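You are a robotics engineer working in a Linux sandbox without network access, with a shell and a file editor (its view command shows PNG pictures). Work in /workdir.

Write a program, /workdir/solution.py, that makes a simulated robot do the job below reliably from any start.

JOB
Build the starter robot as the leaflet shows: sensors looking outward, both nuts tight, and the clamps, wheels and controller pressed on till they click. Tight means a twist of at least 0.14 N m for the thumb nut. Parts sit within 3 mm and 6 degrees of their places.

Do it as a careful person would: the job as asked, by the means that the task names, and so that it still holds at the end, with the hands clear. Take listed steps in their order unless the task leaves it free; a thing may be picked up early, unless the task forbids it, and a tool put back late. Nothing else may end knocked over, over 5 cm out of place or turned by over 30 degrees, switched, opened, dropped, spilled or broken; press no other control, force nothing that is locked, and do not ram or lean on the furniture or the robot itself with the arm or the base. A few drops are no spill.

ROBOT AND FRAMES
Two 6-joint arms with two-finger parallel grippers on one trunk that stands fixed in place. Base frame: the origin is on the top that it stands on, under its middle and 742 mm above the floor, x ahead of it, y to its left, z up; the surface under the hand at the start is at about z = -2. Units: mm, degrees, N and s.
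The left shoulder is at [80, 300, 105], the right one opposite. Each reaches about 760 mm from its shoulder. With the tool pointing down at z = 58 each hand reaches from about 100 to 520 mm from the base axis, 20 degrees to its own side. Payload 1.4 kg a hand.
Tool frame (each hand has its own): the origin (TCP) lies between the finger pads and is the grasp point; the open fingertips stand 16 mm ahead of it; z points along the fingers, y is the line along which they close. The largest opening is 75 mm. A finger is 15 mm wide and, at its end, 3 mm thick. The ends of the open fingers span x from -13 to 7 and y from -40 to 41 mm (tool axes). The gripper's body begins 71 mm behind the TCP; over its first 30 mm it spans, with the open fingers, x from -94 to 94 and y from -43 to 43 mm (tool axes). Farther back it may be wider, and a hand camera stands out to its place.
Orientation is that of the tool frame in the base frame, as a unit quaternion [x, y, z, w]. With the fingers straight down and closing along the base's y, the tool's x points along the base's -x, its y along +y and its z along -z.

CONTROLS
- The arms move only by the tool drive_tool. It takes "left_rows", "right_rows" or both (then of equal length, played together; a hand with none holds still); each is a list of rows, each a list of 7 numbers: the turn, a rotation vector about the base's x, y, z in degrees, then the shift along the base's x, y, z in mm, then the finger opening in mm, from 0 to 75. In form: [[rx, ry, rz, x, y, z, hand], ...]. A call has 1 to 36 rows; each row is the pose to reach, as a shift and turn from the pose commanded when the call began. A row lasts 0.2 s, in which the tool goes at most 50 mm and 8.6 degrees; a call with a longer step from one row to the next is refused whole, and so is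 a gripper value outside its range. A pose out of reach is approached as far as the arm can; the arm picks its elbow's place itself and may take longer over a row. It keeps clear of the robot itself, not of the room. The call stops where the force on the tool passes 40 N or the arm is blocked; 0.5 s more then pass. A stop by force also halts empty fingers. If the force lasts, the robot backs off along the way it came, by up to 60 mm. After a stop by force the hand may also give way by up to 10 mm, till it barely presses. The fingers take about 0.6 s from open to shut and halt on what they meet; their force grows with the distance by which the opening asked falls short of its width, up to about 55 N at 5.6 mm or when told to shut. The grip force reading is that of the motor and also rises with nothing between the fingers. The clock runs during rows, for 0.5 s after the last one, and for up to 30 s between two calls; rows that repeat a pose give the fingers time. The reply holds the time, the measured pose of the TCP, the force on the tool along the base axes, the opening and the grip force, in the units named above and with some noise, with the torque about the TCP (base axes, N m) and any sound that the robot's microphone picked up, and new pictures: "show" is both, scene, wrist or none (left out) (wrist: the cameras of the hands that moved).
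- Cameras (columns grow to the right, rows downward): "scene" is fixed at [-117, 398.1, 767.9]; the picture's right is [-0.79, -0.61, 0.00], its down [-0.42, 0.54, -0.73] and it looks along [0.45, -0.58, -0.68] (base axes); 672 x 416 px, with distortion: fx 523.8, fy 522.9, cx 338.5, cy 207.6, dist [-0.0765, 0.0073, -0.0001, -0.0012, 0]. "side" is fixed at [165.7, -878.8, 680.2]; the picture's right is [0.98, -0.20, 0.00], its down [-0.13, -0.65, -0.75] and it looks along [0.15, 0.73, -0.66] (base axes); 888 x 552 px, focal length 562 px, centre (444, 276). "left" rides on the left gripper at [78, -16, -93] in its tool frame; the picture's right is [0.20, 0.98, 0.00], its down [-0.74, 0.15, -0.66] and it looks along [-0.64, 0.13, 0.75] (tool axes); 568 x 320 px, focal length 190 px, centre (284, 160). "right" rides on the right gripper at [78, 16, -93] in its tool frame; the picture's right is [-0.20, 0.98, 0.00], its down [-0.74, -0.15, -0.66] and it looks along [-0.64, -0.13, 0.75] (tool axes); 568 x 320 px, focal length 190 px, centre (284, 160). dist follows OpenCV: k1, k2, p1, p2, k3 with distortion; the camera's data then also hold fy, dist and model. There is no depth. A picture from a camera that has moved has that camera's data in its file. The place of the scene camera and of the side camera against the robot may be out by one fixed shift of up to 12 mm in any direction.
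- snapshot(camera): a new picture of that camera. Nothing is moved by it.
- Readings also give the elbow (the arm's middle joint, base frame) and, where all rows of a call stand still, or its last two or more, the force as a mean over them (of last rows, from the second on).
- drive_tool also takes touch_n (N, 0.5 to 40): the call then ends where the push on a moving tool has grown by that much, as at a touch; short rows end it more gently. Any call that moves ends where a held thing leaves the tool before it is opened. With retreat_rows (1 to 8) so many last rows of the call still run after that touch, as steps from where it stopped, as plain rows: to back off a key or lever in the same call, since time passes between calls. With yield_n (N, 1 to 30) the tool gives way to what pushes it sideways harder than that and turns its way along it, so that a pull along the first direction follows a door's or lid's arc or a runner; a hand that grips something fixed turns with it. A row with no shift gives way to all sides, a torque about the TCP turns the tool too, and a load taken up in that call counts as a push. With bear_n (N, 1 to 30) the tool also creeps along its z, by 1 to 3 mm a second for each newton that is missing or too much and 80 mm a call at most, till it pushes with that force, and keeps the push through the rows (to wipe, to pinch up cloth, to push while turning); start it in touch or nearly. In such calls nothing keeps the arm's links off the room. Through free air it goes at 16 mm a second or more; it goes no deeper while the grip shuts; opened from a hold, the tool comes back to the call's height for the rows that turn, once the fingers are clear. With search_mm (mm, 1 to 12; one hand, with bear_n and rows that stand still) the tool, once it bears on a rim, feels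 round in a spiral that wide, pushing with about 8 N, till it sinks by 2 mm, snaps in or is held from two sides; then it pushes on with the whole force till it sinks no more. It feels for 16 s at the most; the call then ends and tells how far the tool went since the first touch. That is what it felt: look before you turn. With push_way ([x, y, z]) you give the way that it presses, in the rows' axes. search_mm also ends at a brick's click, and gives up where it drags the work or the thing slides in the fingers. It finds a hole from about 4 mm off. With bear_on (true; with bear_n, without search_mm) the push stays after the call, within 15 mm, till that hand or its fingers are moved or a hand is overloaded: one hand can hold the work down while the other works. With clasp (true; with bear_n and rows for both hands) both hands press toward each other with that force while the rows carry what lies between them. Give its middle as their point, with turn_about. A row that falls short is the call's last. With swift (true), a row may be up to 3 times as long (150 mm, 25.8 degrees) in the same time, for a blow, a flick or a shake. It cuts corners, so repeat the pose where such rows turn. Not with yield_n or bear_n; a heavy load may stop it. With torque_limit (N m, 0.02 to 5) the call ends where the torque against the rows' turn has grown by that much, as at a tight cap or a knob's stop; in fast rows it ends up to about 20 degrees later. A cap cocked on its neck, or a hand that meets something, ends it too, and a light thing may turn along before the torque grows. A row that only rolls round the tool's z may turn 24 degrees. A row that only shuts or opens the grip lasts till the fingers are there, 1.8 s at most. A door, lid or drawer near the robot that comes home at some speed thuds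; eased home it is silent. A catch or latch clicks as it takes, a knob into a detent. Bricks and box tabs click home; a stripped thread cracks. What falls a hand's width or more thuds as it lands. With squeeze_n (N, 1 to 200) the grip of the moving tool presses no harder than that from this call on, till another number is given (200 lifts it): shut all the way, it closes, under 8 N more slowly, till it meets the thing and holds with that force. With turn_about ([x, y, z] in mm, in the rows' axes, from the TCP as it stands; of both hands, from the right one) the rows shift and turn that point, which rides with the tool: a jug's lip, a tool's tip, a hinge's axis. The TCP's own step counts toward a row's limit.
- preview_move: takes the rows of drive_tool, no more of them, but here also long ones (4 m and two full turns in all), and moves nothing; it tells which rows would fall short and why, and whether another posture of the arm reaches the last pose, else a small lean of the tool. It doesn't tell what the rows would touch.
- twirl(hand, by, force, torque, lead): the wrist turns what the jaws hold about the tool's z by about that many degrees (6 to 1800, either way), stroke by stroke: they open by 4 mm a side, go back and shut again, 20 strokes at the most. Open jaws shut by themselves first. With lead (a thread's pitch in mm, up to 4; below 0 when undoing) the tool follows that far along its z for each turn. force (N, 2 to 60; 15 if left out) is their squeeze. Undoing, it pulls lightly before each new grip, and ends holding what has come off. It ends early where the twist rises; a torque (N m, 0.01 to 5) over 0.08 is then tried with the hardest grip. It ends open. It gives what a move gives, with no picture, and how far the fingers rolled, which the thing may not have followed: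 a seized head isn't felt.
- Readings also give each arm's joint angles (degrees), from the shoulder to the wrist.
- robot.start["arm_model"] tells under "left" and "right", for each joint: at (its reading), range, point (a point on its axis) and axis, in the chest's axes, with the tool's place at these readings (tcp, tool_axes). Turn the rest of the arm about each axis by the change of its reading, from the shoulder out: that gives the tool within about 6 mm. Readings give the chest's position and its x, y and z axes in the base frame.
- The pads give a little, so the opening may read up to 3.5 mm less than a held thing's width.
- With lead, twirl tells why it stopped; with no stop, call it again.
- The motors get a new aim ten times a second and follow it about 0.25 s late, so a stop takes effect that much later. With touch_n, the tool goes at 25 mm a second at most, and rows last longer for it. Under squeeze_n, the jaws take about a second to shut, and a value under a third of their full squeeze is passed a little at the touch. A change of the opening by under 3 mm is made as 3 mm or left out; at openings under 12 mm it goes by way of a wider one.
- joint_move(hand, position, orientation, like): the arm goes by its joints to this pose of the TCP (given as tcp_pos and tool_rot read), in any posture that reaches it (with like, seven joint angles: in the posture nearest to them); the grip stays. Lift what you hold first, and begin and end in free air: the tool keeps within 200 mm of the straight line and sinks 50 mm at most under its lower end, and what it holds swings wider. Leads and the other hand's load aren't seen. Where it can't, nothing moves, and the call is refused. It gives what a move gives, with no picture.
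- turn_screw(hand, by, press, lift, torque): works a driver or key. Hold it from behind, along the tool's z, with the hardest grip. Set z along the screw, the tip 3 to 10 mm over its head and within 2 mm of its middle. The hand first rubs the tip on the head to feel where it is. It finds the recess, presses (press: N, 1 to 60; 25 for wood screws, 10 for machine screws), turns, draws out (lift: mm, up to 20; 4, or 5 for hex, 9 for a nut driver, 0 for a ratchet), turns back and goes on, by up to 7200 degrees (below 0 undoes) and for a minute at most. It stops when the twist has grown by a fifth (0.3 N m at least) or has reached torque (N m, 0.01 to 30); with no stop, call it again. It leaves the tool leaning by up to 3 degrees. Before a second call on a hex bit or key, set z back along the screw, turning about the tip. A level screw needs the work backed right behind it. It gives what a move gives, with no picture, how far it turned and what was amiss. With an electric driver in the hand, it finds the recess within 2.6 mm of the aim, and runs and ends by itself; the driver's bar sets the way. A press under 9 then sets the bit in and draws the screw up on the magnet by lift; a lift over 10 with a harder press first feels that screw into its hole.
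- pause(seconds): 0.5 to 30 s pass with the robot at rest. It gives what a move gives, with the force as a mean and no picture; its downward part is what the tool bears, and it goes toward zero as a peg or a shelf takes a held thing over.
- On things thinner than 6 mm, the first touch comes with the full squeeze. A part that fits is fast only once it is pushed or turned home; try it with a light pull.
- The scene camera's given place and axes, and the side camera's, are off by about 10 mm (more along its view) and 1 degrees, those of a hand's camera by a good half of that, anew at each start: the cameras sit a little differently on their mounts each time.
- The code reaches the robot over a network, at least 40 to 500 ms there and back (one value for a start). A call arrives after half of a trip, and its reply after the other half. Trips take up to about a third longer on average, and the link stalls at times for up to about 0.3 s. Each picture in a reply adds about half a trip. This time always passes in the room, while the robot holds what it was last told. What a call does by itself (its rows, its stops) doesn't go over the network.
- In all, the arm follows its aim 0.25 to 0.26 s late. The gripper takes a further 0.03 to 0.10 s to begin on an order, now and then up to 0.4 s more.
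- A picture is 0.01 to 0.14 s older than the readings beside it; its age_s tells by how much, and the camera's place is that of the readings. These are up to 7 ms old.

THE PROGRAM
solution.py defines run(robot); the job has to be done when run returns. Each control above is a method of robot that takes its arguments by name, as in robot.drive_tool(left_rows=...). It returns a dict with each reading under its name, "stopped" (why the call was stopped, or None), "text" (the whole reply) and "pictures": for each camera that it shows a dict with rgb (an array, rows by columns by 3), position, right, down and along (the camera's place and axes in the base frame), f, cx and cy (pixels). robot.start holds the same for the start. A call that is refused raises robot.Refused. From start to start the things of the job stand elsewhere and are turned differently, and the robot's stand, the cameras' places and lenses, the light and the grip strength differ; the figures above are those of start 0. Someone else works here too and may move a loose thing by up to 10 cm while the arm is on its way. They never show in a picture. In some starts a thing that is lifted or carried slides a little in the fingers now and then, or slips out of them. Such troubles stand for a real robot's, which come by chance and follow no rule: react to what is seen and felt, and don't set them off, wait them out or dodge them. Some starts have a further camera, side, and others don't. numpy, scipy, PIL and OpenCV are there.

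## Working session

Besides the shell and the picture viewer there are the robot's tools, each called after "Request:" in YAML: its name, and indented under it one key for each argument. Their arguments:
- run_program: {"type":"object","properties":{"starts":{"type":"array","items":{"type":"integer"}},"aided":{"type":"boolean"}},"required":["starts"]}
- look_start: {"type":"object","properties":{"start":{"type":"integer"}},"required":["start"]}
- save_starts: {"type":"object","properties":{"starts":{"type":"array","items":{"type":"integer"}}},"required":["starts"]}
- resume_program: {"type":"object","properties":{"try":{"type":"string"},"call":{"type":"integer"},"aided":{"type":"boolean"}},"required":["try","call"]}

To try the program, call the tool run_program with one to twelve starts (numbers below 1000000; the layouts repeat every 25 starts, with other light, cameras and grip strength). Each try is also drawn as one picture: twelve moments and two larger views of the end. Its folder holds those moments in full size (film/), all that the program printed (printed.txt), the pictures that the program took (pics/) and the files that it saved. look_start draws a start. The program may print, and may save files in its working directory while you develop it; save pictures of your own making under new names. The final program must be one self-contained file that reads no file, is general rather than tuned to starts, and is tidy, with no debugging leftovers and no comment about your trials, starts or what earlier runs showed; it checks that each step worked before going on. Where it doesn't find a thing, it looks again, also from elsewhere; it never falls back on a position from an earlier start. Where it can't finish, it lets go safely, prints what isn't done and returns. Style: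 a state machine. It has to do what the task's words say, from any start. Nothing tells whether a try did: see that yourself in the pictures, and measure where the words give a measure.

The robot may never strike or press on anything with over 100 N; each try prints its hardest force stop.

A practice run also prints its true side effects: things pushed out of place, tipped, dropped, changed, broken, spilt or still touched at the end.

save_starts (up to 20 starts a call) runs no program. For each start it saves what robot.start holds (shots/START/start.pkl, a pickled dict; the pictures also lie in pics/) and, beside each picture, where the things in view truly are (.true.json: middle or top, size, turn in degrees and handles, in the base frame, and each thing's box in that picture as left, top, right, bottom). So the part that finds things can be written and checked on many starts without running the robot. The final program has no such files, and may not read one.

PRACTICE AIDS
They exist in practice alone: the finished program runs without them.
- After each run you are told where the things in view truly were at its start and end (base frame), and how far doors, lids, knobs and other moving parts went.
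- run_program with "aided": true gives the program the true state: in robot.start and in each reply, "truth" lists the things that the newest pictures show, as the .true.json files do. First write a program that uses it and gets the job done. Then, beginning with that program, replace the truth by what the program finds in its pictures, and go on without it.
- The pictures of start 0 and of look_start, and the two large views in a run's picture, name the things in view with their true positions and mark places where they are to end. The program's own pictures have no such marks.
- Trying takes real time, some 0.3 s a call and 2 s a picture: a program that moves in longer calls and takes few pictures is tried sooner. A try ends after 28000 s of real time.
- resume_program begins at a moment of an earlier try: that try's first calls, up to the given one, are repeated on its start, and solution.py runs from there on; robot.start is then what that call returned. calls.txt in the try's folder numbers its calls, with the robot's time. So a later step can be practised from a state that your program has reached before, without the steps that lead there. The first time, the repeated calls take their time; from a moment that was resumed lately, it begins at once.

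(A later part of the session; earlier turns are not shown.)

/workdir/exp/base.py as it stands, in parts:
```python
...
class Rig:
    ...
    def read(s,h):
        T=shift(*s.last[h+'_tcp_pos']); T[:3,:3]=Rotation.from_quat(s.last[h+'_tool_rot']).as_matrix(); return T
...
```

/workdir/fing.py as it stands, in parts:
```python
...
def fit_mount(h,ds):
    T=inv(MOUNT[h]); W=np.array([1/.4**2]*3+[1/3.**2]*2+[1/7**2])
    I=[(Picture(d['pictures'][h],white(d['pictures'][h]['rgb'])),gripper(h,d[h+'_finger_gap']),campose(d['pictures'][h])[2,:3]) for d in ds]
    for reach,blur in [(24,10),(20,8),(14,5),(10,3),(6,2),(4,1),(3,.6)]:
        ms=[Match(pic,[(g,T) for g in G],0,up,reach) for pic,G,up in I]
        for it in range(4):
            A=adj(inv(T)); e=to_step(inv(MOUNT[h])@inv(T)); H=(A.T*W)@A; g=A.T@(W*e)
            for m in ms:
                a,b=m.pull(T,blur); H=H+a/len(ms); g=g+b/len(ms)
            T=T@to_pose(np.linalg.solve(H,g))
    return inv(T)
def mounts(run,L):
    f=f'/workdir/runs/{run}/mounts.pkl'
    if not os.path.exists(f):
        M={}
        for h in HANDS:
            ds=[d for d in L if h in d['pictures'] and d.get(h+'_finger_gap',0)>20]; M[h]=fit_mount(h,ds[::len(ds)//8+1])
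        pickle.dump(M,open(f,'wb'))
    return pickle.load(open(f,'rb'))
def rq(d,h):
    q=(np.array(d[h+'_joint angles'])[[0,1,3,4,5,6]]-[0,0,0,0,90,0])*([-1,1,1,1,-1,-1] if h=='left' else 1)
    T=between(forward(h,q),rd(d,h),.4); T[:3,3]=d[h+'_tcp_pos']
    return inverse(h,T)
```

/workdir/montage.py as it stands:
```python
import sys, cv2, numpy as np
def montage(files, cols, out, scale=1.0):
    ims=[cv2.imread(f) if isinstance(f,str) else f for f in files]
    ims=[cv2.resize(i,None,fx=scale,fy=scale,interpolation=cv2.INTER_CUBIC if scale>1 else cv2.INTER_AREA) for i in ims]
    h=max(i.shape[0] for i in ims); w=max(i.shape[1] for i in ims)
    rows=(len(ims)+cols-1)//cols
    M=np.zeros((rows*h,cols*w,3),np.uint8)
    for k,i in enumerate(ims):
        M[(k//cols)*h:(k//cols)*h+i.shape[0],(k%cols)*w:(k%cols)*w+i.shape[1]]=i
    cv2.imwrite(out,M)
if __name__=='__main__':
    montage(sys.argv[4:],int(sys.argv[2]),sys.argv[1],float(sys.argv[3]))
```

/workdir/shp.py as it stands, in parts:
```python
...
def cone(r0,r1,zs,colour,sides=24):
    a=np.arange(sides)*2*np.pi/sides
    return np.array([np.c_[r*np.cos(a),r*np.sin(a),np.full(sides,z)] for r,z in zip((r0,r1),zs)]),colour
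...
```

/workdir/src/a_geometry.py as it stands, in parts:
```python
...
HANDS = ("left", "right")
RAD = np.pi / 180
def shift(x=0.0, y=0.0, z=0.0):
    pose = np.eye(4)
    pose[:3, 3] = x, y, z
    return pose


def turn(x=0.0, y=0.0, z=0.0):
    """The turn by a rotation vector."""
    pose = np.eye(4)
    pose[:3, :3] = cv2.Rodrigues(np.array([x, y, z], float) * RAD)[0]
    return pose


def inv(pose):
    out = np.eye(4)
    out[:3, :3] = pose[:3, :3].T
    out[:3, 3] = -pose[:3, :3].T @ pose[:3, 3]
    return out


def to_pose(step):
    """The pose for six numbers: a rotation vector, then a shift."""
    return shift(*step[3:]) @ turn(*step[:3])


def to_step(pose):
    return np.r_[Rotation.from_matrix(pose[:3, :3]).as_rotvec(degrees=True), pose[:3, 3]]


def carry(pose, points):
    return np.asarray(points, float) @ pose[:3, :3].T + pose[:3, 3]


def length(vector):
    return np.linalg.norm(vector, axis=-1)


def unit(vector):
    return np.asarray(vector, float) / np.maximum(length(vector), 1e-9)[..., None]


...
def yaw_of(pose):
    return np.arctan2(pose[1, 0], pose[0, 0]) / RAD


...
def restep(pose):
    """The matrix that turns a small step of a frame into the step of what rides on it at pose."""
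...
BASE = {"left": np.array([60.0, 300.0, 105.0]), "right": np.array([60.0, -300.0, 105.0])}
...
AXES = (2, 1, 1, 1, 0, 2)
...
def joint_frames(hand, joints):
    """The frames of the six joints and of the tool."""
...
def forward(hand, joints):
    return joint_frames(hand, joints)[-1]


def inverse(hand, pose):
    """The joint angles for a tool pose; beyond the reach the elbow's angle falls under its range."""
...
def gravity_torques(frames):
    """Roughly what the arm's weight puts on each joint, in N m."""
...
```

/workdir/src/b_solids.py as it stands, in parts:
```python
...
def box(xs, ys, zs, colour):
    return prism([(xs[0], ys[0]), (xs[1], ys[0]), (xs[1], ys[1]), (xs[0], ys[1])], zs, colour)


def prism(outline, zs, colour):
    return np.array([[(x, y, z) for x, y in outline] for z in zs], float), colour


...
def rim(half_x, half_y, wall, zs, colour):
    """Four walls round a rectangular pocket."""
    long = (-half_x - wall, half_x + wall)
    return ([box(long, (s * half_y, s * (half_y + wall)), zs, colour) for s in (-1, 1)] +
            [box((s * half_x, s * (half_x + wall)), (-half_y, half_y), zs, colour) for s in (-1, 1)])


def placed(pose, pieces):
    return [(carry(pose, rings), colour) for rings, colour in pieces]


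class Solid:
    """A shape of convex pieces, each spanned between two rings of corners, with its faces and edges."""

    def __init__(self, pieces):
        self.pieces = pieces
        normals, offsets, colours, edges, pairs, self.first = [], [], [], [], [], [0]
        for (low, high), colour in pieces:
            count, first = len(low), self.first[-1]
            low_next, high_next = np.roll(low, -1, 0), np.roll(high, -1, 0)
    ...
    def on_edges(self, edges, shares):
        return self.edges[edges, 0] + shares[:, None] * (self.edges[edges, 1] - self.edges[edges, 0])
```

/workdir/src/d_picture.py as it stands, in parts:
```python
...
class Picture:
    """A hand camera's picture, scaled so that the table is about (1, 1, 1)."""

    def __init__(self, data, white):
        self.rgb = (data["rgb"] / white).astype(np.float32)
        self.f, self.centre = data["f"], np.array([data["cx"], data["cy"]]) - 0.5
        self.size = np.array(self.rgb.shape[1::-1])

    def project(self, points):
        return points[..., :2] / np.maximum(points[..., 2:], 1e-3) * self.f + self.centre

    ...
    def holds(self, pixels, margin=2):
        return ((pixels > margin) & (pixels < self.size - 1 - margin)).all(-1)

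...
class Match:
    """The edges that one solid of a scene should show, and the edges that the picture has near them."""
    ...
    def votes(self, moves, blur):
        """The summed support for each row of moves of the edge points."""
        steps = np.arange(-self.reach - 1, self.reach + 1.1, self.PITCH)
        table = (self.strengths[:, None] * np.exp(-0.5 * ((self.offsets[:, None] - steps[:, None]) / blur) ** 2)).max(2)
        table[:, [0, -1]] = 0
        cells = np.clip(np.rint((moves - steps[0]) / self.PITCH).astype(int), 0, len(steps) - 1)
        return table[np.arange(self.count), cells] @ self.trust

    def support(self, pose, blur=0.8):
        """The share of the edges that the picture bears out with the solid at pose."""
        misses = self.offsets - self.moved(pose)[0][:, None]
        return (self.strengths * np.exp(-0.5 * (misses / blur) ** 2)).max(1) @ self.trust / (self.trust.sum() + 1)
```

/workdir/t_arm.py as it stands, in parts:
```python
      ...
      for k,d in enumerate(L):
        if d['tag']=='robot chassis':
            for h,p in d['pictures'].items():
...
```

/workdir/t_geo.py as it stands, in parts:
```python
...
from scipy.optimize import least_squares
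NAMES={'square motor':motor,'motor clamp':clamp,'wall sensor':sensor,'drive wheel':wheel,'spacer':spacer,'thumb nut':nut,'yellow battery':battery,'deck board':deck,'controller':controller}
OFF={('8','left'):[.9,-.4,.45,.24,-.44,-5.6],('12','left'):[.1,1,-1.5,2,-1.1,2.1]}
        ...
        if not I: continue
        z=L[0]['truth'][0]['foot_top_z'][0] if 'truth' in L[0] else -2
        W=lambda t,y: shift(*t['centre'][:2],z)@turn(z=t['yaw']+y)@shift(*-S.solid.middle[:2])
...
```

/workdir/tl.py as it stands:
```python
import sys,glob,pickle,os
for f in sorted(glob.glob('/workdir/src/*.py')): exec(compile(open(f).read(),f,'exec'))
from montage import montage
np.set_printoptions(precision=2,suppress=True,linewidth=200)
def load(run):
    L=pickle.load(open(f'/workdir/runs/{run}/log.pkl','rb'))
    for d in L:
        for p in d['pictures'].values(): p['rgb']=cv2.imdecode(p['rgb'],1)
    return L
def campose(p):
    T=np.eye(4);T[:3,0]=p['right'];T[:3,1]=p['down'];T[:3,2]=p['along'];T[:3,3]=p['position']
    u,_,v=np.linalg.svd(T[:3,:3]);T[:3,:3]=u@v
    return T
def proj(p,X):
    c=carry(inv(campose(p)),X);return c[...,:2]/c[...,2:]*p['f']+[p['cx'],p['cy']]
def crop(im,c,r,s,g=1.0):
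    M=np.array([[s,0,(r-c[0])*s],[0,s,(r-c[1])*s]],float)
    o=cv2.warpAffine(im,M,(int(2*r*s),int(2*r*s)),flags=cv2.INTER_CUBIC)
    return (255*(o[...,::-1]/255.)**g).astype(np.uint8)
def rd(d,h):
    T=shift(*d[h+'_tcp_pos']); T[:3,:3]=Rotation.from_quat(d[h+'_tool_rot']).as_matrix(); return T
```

View /tmp/m.png

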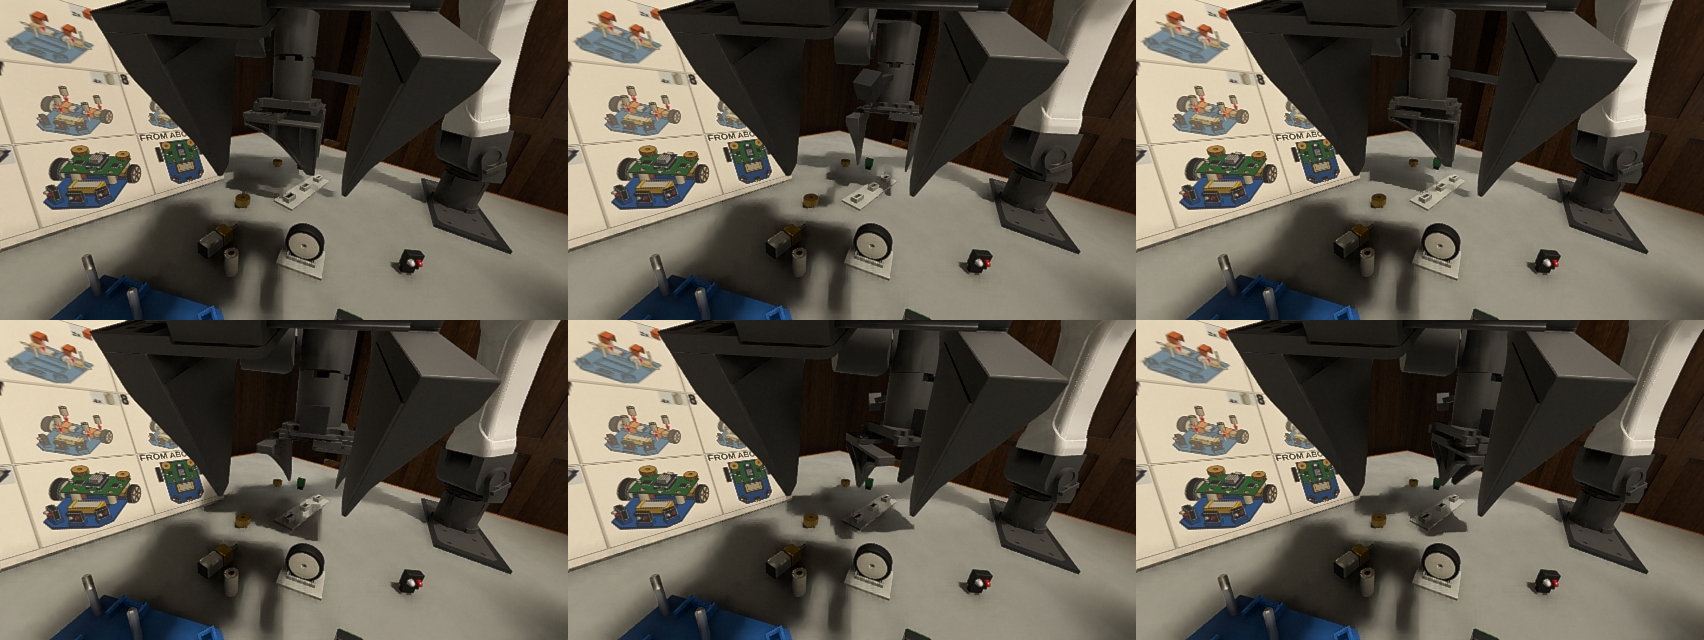

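View /workdir/shots/8/pics/000_side.png

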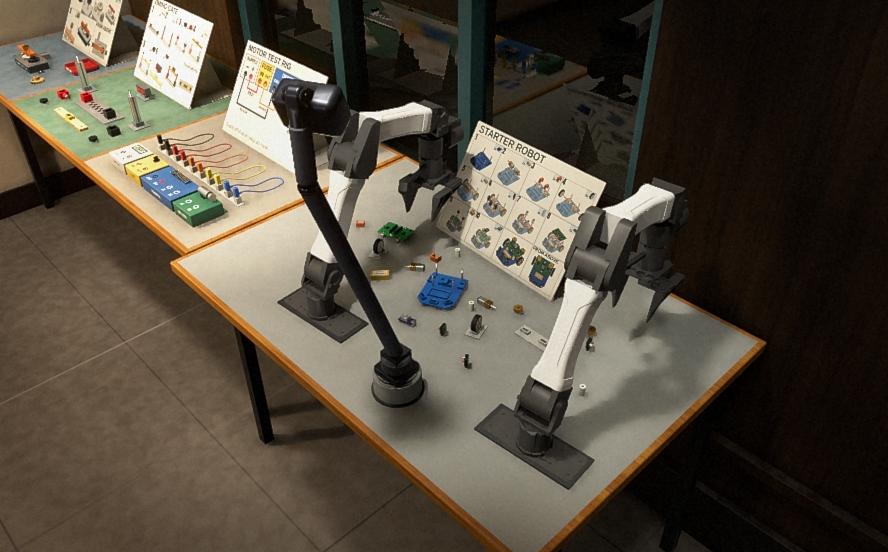

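```bash
cd /workdir && python3 - <<'E'
s=open('src/b_solids.py').read()
a=s.index('def rod'); b=s.index('def rim')
s=s[:a]+'''def cone(x, y, radii, zs, colour, sides=16):
    angles = np.arange(sides) * 2 * np.pi / sides
    return np.array([np.c_[x + radius * np.cos(angles), y + radius * np.sin(angles), np.full(sides, z)]
                     for radius, z in zip(radii, zs)]), colour


def rod(x, y, radius, zs, colour, sides=16):
    return cone(x, y, (radius, radius), zs, colour, sides)


def ball(x, y, z, radius, colour):
    bands = np.array([(-70, -25), (-25, 25), (25, 70)]) * RAD
    return [cone(x, y, radius * np.cos(band), z + radius * np.sin(band), colour, 8) for band in bands]


'''+s[b:]
s=s.replace('''class Solid:''','''def paired(pieces):
    """The pieces and their mirror image in x."""
    return pieces + placed(np.diag([-1.0, 1, 1, 1]), pieces)


class Solid:''')
s=s.rstrip()+'''

    def skeleton(self, step):
        """Points every step along all edges."""
        counts = np.ceil(length(self.edges[:, 1] - self.edges[:, 0]) / step).astype(int)
        points = self.on_edges(np.repeat(np.arange(len(counts)), counts), np.hstack([np.arange(n) / n for n in counts]))
        return np.unique(points.round(1), axis=0)

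    def distance(self, points, limit):
        """How near the nearest of the points comes, up to limit; under 0 inside."""
        near = points[((points > self.low - limit) & (points < self.high + limit)).all(1)]
        if not len(near):
            return limit
        return min(np.maximum.reduceat(self.normals @ near.T - self.offsets[:, None], self.first[:-1]).min(), limit)


'''
open('src/b_solids.py','w').write(s)
s=open('src/d_picture.py').read()
s=s.replace('''    def __init__(self, data, white):
        self.rgb''','''    def __init__(self, data):
        some = data["rgb"][::3, ::3].reshape(-1, 3).astype(float)
        pale = some[np.argsort(2 * some.min(1) - some.max(1))[len(some) * 3 // 5:]]
        white = np.maximum(np.median(pale, 0), 20)
        self.rgb''')
s=s.rstrip()+'''


@dataclass
class Sighting:
    """A solid's pose in a camera, the share of its edges that was seen, and what they tell of a step of that pose."""
    pose: np.ndarray
    support: float = 0.0
    count: int = 0
    weight: np.ndarray = None
    pull: np.ndarray = None


def sight(picture, scene, index, up, doubt):
    """Fits one solid of the scene to the picture, from a pose that is known up to the covariance doubt."""
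    scene = list(scene)
    solid, guess = scene[index]
    pose, firmness = guess, np.linalg.inv(doubt + np.eye(6) * 1e-4)
    middle = carry(pose, solid.middle)
    slide = picture.f / middle[2] * np.c_[np.eye(2), -middle[:2] / middle[2]] @ pose[:3, :3] @ restep(shift(*solid.middle))[3:]
    scatter = slide @ doubt @ slide.T + np.eye(2) * 0.1
    stages = [(5, (1.8, 1.4, 1.1)), (3, (0.9, 0.7, 0.6, 0.6))]
    if np.trace(scatter) > 2:
        reach = int(min(3 * np.sqrt(np.trace(scatter)) + 2, 30))
        match = Match(picture, scene, index, up, reach)
        if match.count < 8:
            return Sighting(pose)
        moves = np.mgrid[-reach:reach + 1:1.3, -reach:reach + 1:1.3].reshape(2, -1).T
        blur = np.clip(np.sqrt(np.trace(doubt[:3, :3])) * RAD * solid.radius * picture.f / middle[2], 1.2, 3)
        oddness = (moves @ np.linalg.inv(scatter) * moves).sum(1)
        move = moves[(match.votes(moves @ match.across.T, blur) / (1 + oddness / 30)).argmax()]
        pose = pose @ to_pose(doubt @ slide.T @ np.linalg.solve(scatter, move))
        stages = [(9, (3.5, 3, 2.5))] * int(blur > 1.5) + stages
    for reach, blurs in stages:
        scene[index] = solid, pose
        match = Match(picture, scene, index, up, reach)
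        if match.count < 8:
            return Sighting(pose)
        for blur in blurs:
            weight, pull = match.pull(pose, blur)
            pose = pose @ to_pose(np.linalg.solve(weight + firmness, pull + firmness @ to_step(inv(pose) @ guess)))
    weight, pull = match.pull(pose, 0.6)
    soften = np.linalg.inv(np.eye(6) + weight @ shape_doubt(solid, pose))
    return Sighting(pose, match.support(pose), match.count, soften @ weight, soften @ pull)


def shape_doubt(solid, pose):
    """The covariance that slightly wrong edges leave in a fitted pose, however many of them are seen."""
    share = 0.2 / solid.radius
    depth = np.r_[0, 0, 0, share * (solid.middle - inv(pose)[:3, 3])]
    about = restep(shift(*-solid.middle))
    return about @ np.diag([(share / RAD) ** 2] * 3 + [0.1 ** 2] * 3) @ about.T + np.outer(depth, depth)


'''
open('src/d_picture.py','w').write(s)
E
cat > src/c_shapes.py <<'E'
# ------------------------------------------------------------------ the shapes of the kit, as they lie on the table

BLUE, NAVY, GREEN, RED = (0.25, 0.5, 1.0), (0.27, 0.3, 0.62), (0.2, 0.72, 0.36), (1.1, 0.2, 0.24)
ORANGE, YELLOW, BRASS, BRONZE = (1.25, 0.62, 0.22), (1.3, 1.05, 0.2), (1.0, 0.74, 0.26), (0.62, 0.47, 0.17)
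WHITE, CREAM, STEEL, GLINT = (1.3, 1.3, 1.3), (1.25, 1.23, 1.15), (0.9, 0.9, 0.92), (1.9, 1.9, 1.9)
GREY, DARK, BLACK = (0.62, 0.62, 0.6), (0.33, 0.33, 0.35), (0.24, 0.23, 0.24)

PLATE = 13.2
AXLE = 27.5
POSTS = ((26, 6.5), (-26, 6.5), (33, 48.5), (-33, 48.5))
SLOTS = (shift(0, -52.5), shift(32, -42.5) @ turn(z=45), shift(-32, -42.5) @ turn(z=-45))
ALONG_X = turn(y=90)

CHASSIS = Solid([box((-36, 36), (-46, 52), (0, PLATE - 3.5), BLACK)] + placed(shift(z=PLATE), [
    prism([(-45.9, 59.4), (-45.9, -43.4), (-29.9, -59.4), (29.9, -59.4), (45.9, -43.4), (45.9, 59.4)], (-3.5, 0), BLUE),
    box((-5.7, 5.7), (AXLE - 11.1, AXLE + 11.1), (0, 9.3), BLUE),
    *placed(shift(y=-17.5), rim(22.5, 11.5, 2.3, (0, 4.3), BLUE)),
    *[piece for slot in SLOTS for piece in placed(slot, rim(7.25, 2.75, 2.6, (0, 7.7), BLUE))],
    *paired([*[box(xs, (AXLE + side * 8.3, AXLE + side * 11.2), (0, 6.8), BLUE)
               for xs in ((5.7, 16.3), (31.6, 45.5)) for side in (-1, 1)],
             box((42.5, 45.5), (AXLE - 8.3, AXLE + 8.3), (0, 5.1), BLUE),
             rod(*POSTS[0], 2.25, (0, 29.3), STEEL, 10), rod(*POSTS[2], 2.35, (0, 36), STEEL, 10)])]))
MOTOR = Solid(placed(shift(z=8) @ ALONG_X, [
    box((-7.2, 7.2), (-7.2, 7.2), (-18.2, -16.2), BLACK), box((-7.5, 7.5), (-7.5, 7.5), (-16.2, 3.4), STEEL),
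    box((-8, 8), (-8, 8), (3.4, 18.1), BRASS), rod(0, 0, 1.1, (18.1, 33), GLINT, 8)]))
CLAMP = Solid([box((-9.4, -6.5), (-11.45, 11.45), (0, 13.8), ORANGE),
               *[box((-6.5, 9.4), (side * 8.35, side * 11.45), (0, 13.8), ORANGE) for side in (-1, 1)]])
WHEEL = Solid(placed(shift(z=24) @ ALONG_X, [
    rod(0, 0, 20, (-5.4, 5.4), BLACK, 24), rod(0, 0, 16, (-5.9, 5.9), CREAM, 24), rod(0, 0, 2.8, (-5.92, -5.9), DARK, 12)]))
BATTERY = Solid([box((-21.9, 21.9), (-11, 11), (0, 14.6), YELLOW), box((-17, 17), (-8, 8), (14.6, 14.62), WHITE)])
SENSOR = Solid([box((-7, 7), (-2.5, 2.5), (0, 8), BLACK), box((-9, 9), (-3.9, 3.9), (8, 28), BLACK),
                box((-8.8, 8.8), (3.9, 4.1), (8.2, 27.8), GREEN),
                *ball(4.5, -5.9, 18.6, 3.4, RED), *ball(-4.5, -5.9, 18.6, 3.4, WHITE)])
SPACER = Solid([rod(0, 0, 6, (0, 23.9), CREAM), rod(0, 0, 2.55, (23.9, 23.92), GREY, 12)])
DECK = Solid([box((-41.9, 41.9), (-27.9, 27.9), (12, 14), GREEN), prism([(-5.5, -20.2), (0, -26.8), (5.5, -20.2)], (14, 14.02), WHITE),
              *paired([box((4.8, 10.4), (-17.4, 17.4), (14, 21.6), BLACK), box((20.7, 32.8), (-6.9, 5.2), (14, 15.1), DARK),
                       rod(37.2, -2, 2.5, (14, 19.6), STEEL, 10),
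                       *[rod(x, y - AXLE, radius, (14, top), colour, 12) for x, y in POSTS[::2]
                         for radius, top, colour in ((4.85, 14.02, BRONZE), (2.8, 14.04, GREY))]])])
NUT = Solid([rod(0, 0, 5.8, (0, 5.6), BRONZE), rod(0, 0, 11, (5.6, 15), BRASS, 20), rod(0, 0, 2.5, (15, 15.02), BLACK, 12)])
CONTROLLER = Solid([box((-10, 10), (-18.5, 18.5), (7, 8.6), NAVY), box((-6.8, 6.8), (-12.8, 4.5), (8.6, 17.6), STEEL),
                    box((-4, 4), (13, 18.8), (8.6, 11.8), WHITE), *paired([box((7, 8.2), (-15, 15), (0, 7), BRONZE)])])

# ------------------------------------------------------------------ the gripper, in the tool's frame

FINGER_RINGS = np.array([[(front, inner, z), (front - 0.04 * (outer - inner), outer, z), (back, outer, z), (back, inner, z)]
                         for z, front, back, inner, outer in ((15.1, 4.6, -6.6, -0.1, 2.85), (-11.8, 5.03, -31.62, 0.85, 7.4),
                                                              (-54, 5.63, -70.87, 4.1, 24.9), (-61.8, 5.74, -78.12, 4.7, 24.85))])


def fingers(gap):
    finger = placed(shift(y=gap / 2), [(FINGER_RINGS[index:index + 2], DARK) for index in range(3)])
    return Solid(finger + placed(np.diag([1.0, -1, 1, 1]), finger))


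def housing(hand, gap):
    side = 1 if hand == "left" else -1
    return Solid([box((-90, -8), (-48, 48), (-100, -64), DARK),
                  box((-20, 11), (side * (gap / 2 + 29), side * (gap / 2 - 30)), (-76, -56), DARK)])


E
cat > src/e_world.py <<'E'
# ------------------------------------------------------------------ where the tools and the things truly are

OFFSETS, SAG, LEAN, SEATING, DRIFT = (np.arange(*span) for span in ((0, 6), (6, 12), (12, 14), (14, 20), (20, 26)))
ARM_SPREAD = np.r_[0.8, 1.0, 1.2, 1.8, 1.8, 4.5, 0.01, 0.12, 0.15, 0.8, 1.0, 0.01, 0.4, 0.4, [0.2] * 3, [0.3] * 3, [0.2] * 3, [0.4] * 3]
USUAL_TORQUES = np.array([0, 7, 5, 0, 0, 0])
FIRST = {"left": 0, "right": len(ARM_SPREAD)}
TABLE = 2 * len(ARM_SPREAD)


class World:
    """A Kalman filter over the errors of the arms' readings, the table's height and each thing's x, y and yaw."""

    def __init__(self):
        self.state = np.r_[np.zeros(TABLE), -2.0]
        self.cov = np.diag(np.r_[ARM_SPREAD, ARM_SPREAD, 5.0] ** 2)

    @property
    def table(self):
        return self.state[TABLE]

    def new_place(self):
        self.state, self.cov = np.pad(self.state, (0, 3)), np.pad(self.cov, (0, 3))
        return np.arange(len(self.state) - 3, len(self.state))

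    def put(self, place, pose, spread):
        """Forgets what was known of a place and starts it anew."""
        self.state[place] = pose[0, 3], pose[1, 3], yaw_of(pose)
        self.cov[place], self.cov[:, place] = 0, 0
        self.loosen(place, spread)

    def loosen(self, place, spread):
        self.cov[place, place] += np.square(spread)

    def pose(self, place):
        x, y, yaw = self.state[place]
        return shift(x, y, self.table) @ turn(z=yaw)

    def travel(self, hand, degrees):
        """The part of an arm's error that depends on its posture fades as its joints move."""
        drift, kept = FIRST[hand] + DRIFT, 0.97 * np.exp(-degrees / 60)
        self.state[drift] *= kept
        self.cov[drift] *= kept
        self.cov[:, drift] *= kept
        self.cov[drift, drift] += (1 - kept ** 2) * ARM_SPREAD[DRIFT] ** 2

    def errors(self, hand, joints):
        """The errors of the joints, of the arm's stand and of the tool's seat at these readings."""
        state = self.state[FIRST[hand]:]
        torques = gravity_torques(joint_frames(hand, joints)) - USUAL_TORQUES
        return (state[OFFSETS] + state[SAG] * torques, shift(*BASE[hand]) @ turn(*state[LEAN]) @ shift(*-BASE[hand]),
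                to_pose(state[SEATING] + state[DRIFT]))

    def tool(self, hand, joints):
        off, stand, seat = self.errors(hand, joints)
        return stand @ forward(hand, joints + off) @ seat

    def joints(self, hand, pose):
        """What the joints read with the tool truly at pose."""
        off, stand, seat = self.errors(hand, inverse(hand, pose))
        return inverse(hand, inv(stand) @ pose @ inv(seat)) - off

    def slopes(self, hand, joints, place, pose):
        """How the state steps a thing at pose, which rides on place, against the tool."""
        slopes, first = np.zeros((6, len(self.state))), FIRST[hand]
        frames = joint_frames(hand, joints + self.errors(hand, joints)[0])
        axes = -np.array([restep(inv(frame) @ pose)[:, axis] for frame, axis in zip(frames, AXES)]).T
        slopes[:, first + OFFSETS], slopes[:, first + SAG] = axes, axes * (gravity_torques(frames) - USUAL_TORQUES)
        slopes[:, first + LEAN] = -restep(shift(*-BASE[hand]) @ pose)[:, :2]
        slopes[:, first + SEATING] = slopes[:, first + DRIFT] = -restep(inv(frames[-1]) @ pose)
        slopes[:, np.r_[place, TABLE]] = restep(inv(shift(*self.pose(place)[:3, 3])) @ pose)[:, [3, 4, 2, 5]]
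        return slopes

    def learn(self, slopes, weight, pull):
        """Takes in normal equations for a step that follows the state by slopes."""
        cross = self.cov @ slopes.T
        gain = cross @ np.linalg.inv(np.eye(len(pull)) + weight @ slopes @ cross)
        self.state = self.state + gain @ pull
        self.cov = self.cov - gain @ weight @ cross.T
        self.cov = (self.cov + self.cov.T) / 2


E
cat > t_ekf.py <<'E'
from tl import *
import fing,time
from fing import rq,mounts,overlay
KIND={'robot chassis':(CHASSIS,0),'square motor':(MOTOR,0),'motor clamp':(CLAMP,180),'wall sensor':(SENSOR,0),'drive wheel':(WHEEL,180),'spacer':(SPACER,0),'thumb nut':(NUT,0),'yellow battery':(BATTERY,0),'deck board':(DECK,0)}
for run in sys.argv[1:]:
    L=load(run); M=mounts(run,L); W=World(); things=[]
    for t in L[0]['truth']:
        S,y=KIND[t['name']]; pl=W.new_place(); T=shift(*t['centre'][:2])@turn(z=t['yaw']+y)@shift(*-S.middle[:2]); W.put(pl,T,(3,3,3)); things.append((t['name'],S,pl,T,[]))
    last={};t0=time.time()
    for d in L:
        for h,p in d['pictures'].items():
            if h not in HANDS or h+'_tcp_pos' not in d: continue
            q=rq(d,h); W.travel(h,np.abs(q-last.get(h,q)).max()); last[h]=q; pic=Picture(p); gap=d[h+'_finger_gap']
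            own=[(fingers(gap),inv(M[h])),(housing(h,gap),inv(M[h]))]
            C=W.tool(h,q)@M[h]; V=[]
            for th in things:
                c=carry(inv(C)@W.pose(th[2]),th[1].middle)
                if c[2]>30 and length(c)<330 and pic.holds(pic.project(c)): V.append((-th[1].radius/length(c),th))
            V=[v[1] for v in sorted(V,key=lambda v:v[0])]
            for i,(n,S,pl,T0,rec) in enumerate(V[:5]):
                C=W.tool(h,q)@M[h]; scene=[(v[1],inv(C)@W.pose(v[2])) for v in V]+own
                J=W.slopes(h,q,pl,W.pose(pl)); D=J@W.cov@J.T
                s=sight(pic,scene,i,C[2,:3],D)
                if s.count>20: rec.append(np.r_[s.support,to_step(inv(scene[i][1])@s.pose)])
                if s.support>.3 and s.count>20: W.learn(J,s.weight,s.pull+s.weight@to_step(inv(scene[i][1])@s.pose))
    print(run,time.time()-t0,'table',W.table,L[0]['truth'][0]['foot_top_z'])
    for h in HANDS: print(h,*[W.state[FIRST[h]+k] for k in (OFFSETS,SAG,LEAN,SEATING)])
    for n,S,pl,T0,rec in things:
        if rec: r=np.array(rec); print(n,len(r),to_step(inv(T0)@W.pose(pl))[2].round(1),(W.pose(pl)-T0)[:2,3],np.percentile(r[:,0],[10,50]),np.median(np.abs(r[:,1:]),0))
E
python3 t_ekf.py 008_start8 008_start12
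```

```text
008_start8 4.251219749450684 table -3.5761958766277298 [-5.0, 44.0]
left [-0.46  0.36  0.49 -0.11 -0.27 -6.17] [ 0.    0.04  0.01  0.79  0.6  -0.  ] [-0.09 -1.12] [-0.19 -0.05 -0.04  1.47  0.09  0.13]
right [-1.21  1.24 -0.79  3.19  1.15 -0.95] [ 0.   -0.1   0.13  0.59 -1.18  0.  ] [-0.36 -0.77] [ 0.09  0.25 -0.13  1.73  0.37 -0.23]
robot chassis 39 -0.6 [-2.74 -5.8 ] [0.49 0.55] [0.06 0.12 0.1  0.27 0.5  0.29]
square motor 50 0.4 [-1.25 -5.51] [0.38 0.55] [0.03 0.03 0.05 0.08 0.1  0.14]
square motor 29 -0.4 [ -1.9  -12.63] [0.15 0.23] [0.03 0.05 0.12 0.32 0.34 0.18]
spacer 11 -0.1 [-1.15 -6.77] [0.48 0.58] [0.01 0.03 0.08 0.09 0.04 0.11]
spacer 19 0.1 [-2.64 -5.71] [0.44 0.58] [0.02 0.01 0.09 0.1  0.14 0.07]
spacer 3 -0.0 [-3.67 -4.33] [0.66 0.68] [0.05 0.05 0.12 1.61 0.79 0.19]
spacer 6 0.1 [-9.67 -5.52] [0.65 0.7 ] [0.25 0.2  0.56 1.54 1.06 1.09]
deck board 50 -0.0 [-0.83 -6.03] [0.39 0.51] [0.06 0.05 0.07 0.22 0.31 0.44]
yellow battery 37 -0.2 [-1.8  -4.59] [0.38 0.76] [0.07 0.1  0.08 0.19 0.21 0.41]
wall sensor 5 -0.2 [-4.32 -5.48] [0.27 0.67] [0.09 0.07 0.6  1.04 1.08 0.27]
wall sensor 13 0.7 [-3.9 -4.9] [0.43 0.68] [0.06 0.08 0.27 0.19 0.7  0.16]
wall sensor 19 -1.1 [-7.33 -9.03] [0.53 0.65] [0.13 0.07 0.1  0.36 0.38 0.33]
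motor clamp 21 0.4 [-0.28 -4.7 ] [0.57 0.64] [0.01 0.01 0.06 0.03 0.05 0.06]
drive wheel 39 15.9 [-0.91 -4.95] [0.56 0.65] [0.03 0.04 0.09 0.07 0.05 0.18]
thumb nut 18 0.1 [-2.66 -6.79] [0.32 0.53] [0.05 0.05 0.16 0.6  0.37 0.15]
motor clamp 45 -0.5 [-1.2  -6.01] [0.55 0.67] [0.04 0.05 0.06 0.05 0.07 0.17]
008_start12 3.3583717346191406 table -6.698679680676627 [-8.0, 41.0]
left [ 0.35  0.78 -0.05  1.38 -0.69  1.92] [0.   0.03 0.13 0.62 0.69 0.  ] [-0.15 -1.05] [ 0.03 -0.13  0.01  1.66 -0.02 -0.17]
right [-0.57 -0.73  0.47 -0.3  -0.88  2.25] [ 0.    0.07 -0.06  0.99  0.95  0.  ] [-0.17 -0.19] [ 0.12  0.15 -0.02  0.99  0.06 -0.31]
robot chassis 44 0.6 [-2.87  3.08] [0.42 0.48] [0.06 0.09 0.12 0.29 0.35 0.33]
square motor 24 0.9 [-4.68  0.07] [0.35 0.43] [0.05 0.05 0.07 0.31 0.2  0.31]
square motor 26 1.6 [ 2.32 -3.85] [0.15 0.24] [0.05 0.04 0.34 0.49 0.62 0.25]
spacer 16 -0.3 [-1.05  1.54] [0.4  0.59] [0.03 0.02 0.04 0.1  0.14 0.08]
spacer 16 -0.1 [-4.14  2.38] [0.47 0.57] [0.03 0.01 0.04 0.12 0.07 0.09]
spacer 23 0.1 [-3.08  0.84] [0.43 0.53] [0.04 0.01 0.07 0.1  0.06 0.11]
spacer 6 -0.0 [0.37 1.78] [0.38 0.59] [0.05 0.02 0.18 0.36 0.29 0.2 ]
deck board 31 1.2 [-6.34  3.42] [0.37 0.47] [0.07 0.05 0.11 0.36 0.33 0.33]
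yellow battery 22 0.7 [-6.72  3.28] [0.32 0.51] [0.07 0.02 0.04 0.21 0.13 0.26]
wall sensor 35 0.9 [-2.64  2.25] [0.31 0.47] [0.03 0.02 0.08 0.15 0.12 0.08]
wall sensor 4 0.5 [-1.55  0.77] [0.55 0.61] [0.4  0.38 1.34 2.29 2.18 1.  ]
wall sensor 2 -1.1 [-2.59  2.18] [0.38 0.38] [0.19 0.15 0.66 2.32 0.63 0.66]
motor clamp 32 0.8 [-4.1   1.62] [0.38 0.53] [0.04 0.04 0.06 0.11 0.2  0.12]
drive wheel 36 16.8 [-5.14  2.07] [0.52 0.62] [0.04 0.04 0.06 0.1  0.1  0.22]
thumb nut 16 -1.3 [ 0.03 -0.08] [0.47 0.52] [0.1  0.05 0.19 0.47 0.57 0.23]
motor clamp 3 0.2 [-0.58 -1.98] [0.46 0.5 ] [0.08 0.02 0.36 1.26 0.79 0.54]
```

```bash
cd /workdir && python3 - <<'E'
s=open('t_ekf.py').read()
s=s.replace("for run in sys.argv[1:]:","ARM_SPREAD[SEATING[3:]]=2; ARM_SPREAD[SEATING[:3]]=.5; ARM_SPREAD[LEAN]=1\nfor run in sys.argv[1:]:").replace("W.put(pl,T,(3,3,3))","W.put(pl,T,(.6,.6,1 if S is not WHEEL else 15))").replace("s.support>.3 and","s.support>.38 and")
s=s.replace("        if rec: r=","        if rec and len(rec)>30: r=")
open('t_ekf.py','w').write(s)
E
python3 t_ekf.py 008_start8 008_start12 012_start8
```

```text
008_start8 4.122251033782959 table -3.6314996863376483 [-5.0, 44.0]
left [ 0.49  0.49  0.36  0.   -0.27 -5.98] [ 0.    0.04  0.01  0.85  0.86 -0.  ] [-0.05 -1.24] [-0.18 -0.06 -0.07  1.6  -0.02  0.7 ]
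right [-0.84  3.91 -1.97  2.74  0.72 -1.25] [ 0.   -0.26  0.21  0.54 -2.76  0.  ] [ 0.07 -2.43] [ 0.22  0.76 -0.06  2.41  0.89 -1.08]
robot chassis 40 0.2 [-0.08 -1.55] [0.46 0.56] [0.08 0.14 0.11 0.52 0.47 0.48]
square motor 50 1.1 [-0.17 -0.89] [0.37 0.55] [0.03 0.03 0.05 0.13 0.1  0.15]
deck board 50 0.8 [-1.77 -0.41] [0.4  0.51] [0.06 0.04 0.07 0.19 0.42 0.41]
yellow battery 37 0.6 [-1.35 -1.25] [0.39 0.76] [0.05 0.1  0.06 0.18 0.24 0.42]
drive wheel 39 17.1 [-1.54 -0.58] [0.57 0.66] [0.04 0.04 0.05 0.06 0.04 0.17]
motor clamp 46 0.3 [-0.02 -0.58] [0.54 0.68] [0.03 0.06 0.07 0.07 0.08 0.16]
008_start12 3.303413152694702 table -7.864846456248143 [-8.0, 41.0]
left [ 0.21  1.41 -0.33  1.23 -0.64  1.97] [ 0.   -0.01  0.26  0.51  0.62 -0.  ] [-0.23 -1.43] [ 0.02 -0.13  0.03  1.97 -0.08  0.59]
right [-0.32 -0.83  0.99 -1.13 -0.7   2.2 ] [ 0.    0.03 -0.1   0.84  0.53  0.  ] [-0.8  -0.11] [ 0.18 -0.17  0.01  2.89  0.33 -2.95]
robot chassis 44 0.4 [-1.79  1.31] [0.41 0.48] [0.09 0.15 0.12 0.49 0.48 0.43]
deck board 31 1.0 [-4.12  2.36] [0.37 0.47] [0.07 0.14 0.11 0.47 0.34 0.32]
wall sensor 35 0.7 [-1.75  0.81] [0.32 0.49] [0.03 0.02 0.08 0.13 0.08 0.09]
motor clamp 32 0.5 [-2.94  0.41] [0.39 0.52] [0.03 0.06 0.06 0.17 0.19 0.16]
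drive wheel 36 16.9 [-3.4   1.18] [0.53 0.63] [0.05 0.05 0.08 0.13 0.13 0.22]
012_start8 1.3127505779266357 table 1.6669951788169888 [-5.0, 44.0]
left [ 0.48  0.44 -0.15  0.69 -0.38 -5.79] [ 0.    0.02  0.23 -0.11  1.15  0.  ] [-0.2  -1.26] [-0.14 -0.04 -0.08 -0.72  0.09 -1.6 ]
right [-0.82  2.62 -2.8   3.57  0.61 -1.28] [ 0.   -0.14 -0.12  1.05  0.44 -0.  ] [-0.04 -1.  ] [ 0.12  0.3  -0.17  1.95  3.23 -2.39]
```

```bash
cd /workdir && sed -i "s/Picture(d\['pictures'\]\[h\],white(d\['pictures'\]\[h\]\['rgb'\]))/Picture(d['pictures'][h])/" fing.py && cat > t_ekf.py <<'E'
from tl import *
import fing,time
from fing import rq,fit_mount,overlay
KIND={'robot chassis':(CHASSIS,0),'motor clamp':(CLAMP,180),'wall sensor':(SENSOR,0),'drive wheel':(WHEEL,197),'spacer':(SPACER,0),'thumb nut':(NUT,0),'yellow battery':(BATTERY,0),'deck board':(DECK,0)}
ARM_SPREAD[SEATING[3:]]=1.5; ARM_SPREAD[SEATING[:3]]=.3; ARM_SPREAD[LEAN]=1
def go(run,L,fs):
    for d in L:
        for p in d['pictures'].values(): p['f']=190.1*fs
    M={}
    for h in HANDS:
        ds=[d for d in L if h in d['pictures'] and d.get(h+'_finger_gap',0)>20]; M[h]=fit_mount(h,ds[::len(ds)//5+1])
    W=World(); things=[]; nll=dict(left=0,right=0)
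    for t in L[0]['truth']:
        if t['name'] not in KIND: continue
        S,y=KIND[t['name']]; pl=W.new_place(); T=shift(*t['centre'][:2])@turn(z=t['yaw']+y)@shift(*-S.middle[:2]); W.put(pl,T,(.6,.6,1)); things.append((t['name'],S,pl,T,[]))
    last={}
    for d in L:
        for h,p in d['pictures'].items():
            if h not in HANDS or h+'_tcp_pos' not in d: continue
            q=rq(d,h); W.travel(h,np.abs(q-last.get(h,q)).max()); last[h]=q; pic=Picture(p); gap=d[h+'_finger_gap']
            own=[(fingers(gap),inv(M[h])),(housing(h,gap),inv(M[h]))]
            C=W.tool(h,q)@M[h]; V=[]
            for th in things:
                c=carry(inv(C)@W.pose(th[2]),th[1].middle)
                if c[2]>30 and length(c)<330 and pic.holds(pic.project(c)): V.append((-th[1].radius/length(c),th))
            V=[v[1] for v in sorted(V,key=lambda v:v[0])]
            for i,(n,S,pl,T0,rec) in enumerate(V[:5]):
                C=W.tool(h,q)@M[h]; scene=[(v[1],inv(C)@W.pose(v[2])) for v in V]+own
                J=W.slopes(h,q,pl,W.pose(pl)); D=J@W.cov@J.T
                s=sight(pic,scene,i,C[2,:3],D*2)
                if s.support>.33 and s.count>20:
                    g=s.pull+s.weight@to_step(inv(scene[i][1])@s.pose); R=np.linalg.inv(s.weight+np.eye(6)*1e-3); z=R@g
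                    rec.append(np.r_[s.support,z@np.linalg.solve(R+D,z),z[3:]@unit(S.middle-inv(s.pose)[:3,3])]); nll[h]+=min(rec[-1][1],25)
                    W.learn(J,s.weight,g)
    print(run,fs,'table',W.table.round(2),L[0]['truth'][0]['foot_top_z'],{h:round(v) for h,v in nll.items()},'map err',np.mean([length((W.pose(t[2])-t[3])[:2,3]) for t in things]).round(2),'sup',np.mean([r[0] for t in things for r in t[4]]).round(3))
    for h in HANDS: print('  ',h,*[W.state[FIRST[h]+k] for k in (OFFSETS,SAG[1:5],LEAN,SEATING)])
    return things
for run in sys.argv[1:]:
    L=load(run)
    for fs in (.98,.99,1,1.01,1.02): T=go(run,L,fs)
E
python3 t_ekf.py 008_start8 008_start12
```

```text
008_start8 0.98 table -3.48 [-5.0, 44.0] {'left': 1788, 'right': 438} map err 2.11 sup 0.607
   left [ 0.47  0.42  0.49 -0.16 -0.28 -5.86] [ 0.04 -0.01  0.82  0.58] [ 0.01 -1.17] [-0.08  0.43 -0.03  0.93  0.22  1.22]
   right [-0.99  4.28 -2.3   3.03  0.81 -1.65] [-0.26  0.05  0.82 -3.13] [ 0.1  -2.36] [-0.07  0.47 -0.03  1.9   0.72 -0.73]
008_start8 0.99 table -3.8 [-5.0, 44.0] {'left': 1538, 'right': 458} map err 2.12 sup 0.61
   left [ 0.44  0.47  0.48 -0.14 -0.29 -5.97] [0.04 0.   0.83 0.72] [-0.01 -1.2 ] [-0.17  0.22 -0.03  1.28  0.14  1.07]
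   right [-0.92  4.36 -2.07  2.82  0.8  -1.5 ] [-0.29  0.15  0.47 -3.36] [ 0.09 -2.55] [-0.04  0.33 -0.03  2.39  0.61 -1.28]
008_start8 1 table -3.64 [-5.0, 44.0] {'left': 1456, 'right': 448} map err 2.08 sup 0.609
   left [ 0.42  0.5   0.43 -0.06 -0.3  -6.02] [0.04 0.01 0.83 0.81] [-0.03 -1.25] [-0.22 -0.05 -0.03  1.57  0.02  0.82]
   right [-0.88  4.12 -1.98  2.72  0.8  -1.35] [-0.27  0.21  0.5  -3.05] [ 0.03 -2.48] [ 0.02  0.54 -0.03  2.62  0.75 -1.88]
008_start8 1.01 table -3.64 [-5.0, 44.0] {'left': 1564, 'right': 456} map err 2.1 sup 0.609
   left [ 0.4   0.54  0.41 -0.01 -0.31 -6.08] [0.05 0.03 0.83 0.88] [-0.06 -1.29] [-0.31 -0.26 -0.03  1.79 -0.04  0.85]
   right [-0.88  4.49 -2.27  2.96  0.75 -1.33] [-0.29  0.21  0.47 -3.17] [ 0.11 -2.57] [ 0.16  0.24 -0.03  3.1   0.9  -2.32]
008_start8 1.02 table -4.08 [-5.0, 44.0] {'left': 1839, 'right': 402} map err 2.12 sup 0.606
   left [ 0.38  0.59  0.44 -0.04 -0.32 -6.13] [0.05 0.05 0.82 1.  ] [-0.08 -1.32] [-0.37 -0.37 -0.02  2.01 -0.09  1.11]
   right [-0.74  4.47 -2.24  3.    0.87 -1.09] [-0.28 -0.07  1.09 -2.11] [ 0.18 -2.76] [ 0.27  0.43 -0.03  3.93  0.86 -1.83]
008_start12 0.98 table -5.92 [-8.0, 41.0] {'left': 1844, 'right': 94} map err 2.52 sup 0.533
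   left [ 0.22  1.16 -0.17  1.2  -0.65  2.4 ] [ 0.    0.12  0.57 -0.02] [-0.16 -1.34] [0.3  0.16 0.01 1.03 0.03 0.1 ]
   right [-0.31 -0.77  0.81 -0.9  -0.64  2.22] [ 0.02 -0.1   0.74  0.1 ] [-0.81 -0.25] [ 0.08  0.19  0.01  2.01  0.04 -2.41]
008_start12 0.99 table -6.53 [-8.0, 41.0] {'left': 1603, 'right': 109} map err 2.35 sup 0.535
   left [ 0.18  1.21 -0.25  1.27 -0.66  2.19] [-0.    0.17  0.57  0.36] [-0.18 -1.39] [ 0.19 -0.01  0.01  1.44  0.    0.52]
   right [-0.35 -0.58  1.17 -1.25 -0.59  2.09] [ 0.03 -0.14  0.7   0.3 ] [-0.63 -0.55] [ 0.09 -0.05  0.    2.27  0.19 -2.74]
008_start12 1 table -7.4 [-8.0, 41.0] {'left': 1488, 'right': 105} map err 2.29 sup 0.536
   left [ 0.17  1.26 -0.28  1.27 -0.66  2.01] [-0.    0.22  0.57  0.71] [-0.21 -1.44] [ 0.08 -0.12  0.01  1.87 -0.03  0.88]
   right [-0.4  -0.4   1.22 -1.34 -0.61  2.07] [ 0.05 -0.14  0.85  0.49] [-0.34 -0.69] [ 0.18  0.04 -0.    2.5   0.4  -3.18]
008_start12 1.01 table -8.16 [-8.0, 41.0] {'left': 1500, 'right': 103} map err 2.2 sup 0.539
   left [ 0.14  1.35 -0.34  1.31 -0.66  1.85] [0.   0.29 0.54 1.07] [-0.24 -1.51] [-0.02 -0.25  0.01  2.28 -0.06  1.25]
   right [-0.36 -0.73  1.08 -1.19 -0.74  2.15] [ 0.04 -0.12  0.92  0.9 ] [-0.72 -0.31] [ 0.18 -0.23 -0.    3.11  0.43 -2.81]
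008_start12 1.02 table -9.32 [-8.0, 41.0] {'left': 1635, 'right': 108} map err 2.15 sup 0.534
   left [ 0.12  1.42 -0.31  1.24 -0.67  1.7 ] [-0.    0.36  0.54  1.45] [-0.26 -1.58] [-0.11 -0.34  0.01  2.65 -0.09  1.69]
   right [-0.37 -0.78  1.06 -1.21 -0.81  2.17] [ 0.04 -0.12  1.02  1.15] [-0.78 -0.17] [ 0.21 -0.25 -0.01  3.5   0.54 -2.88]
```

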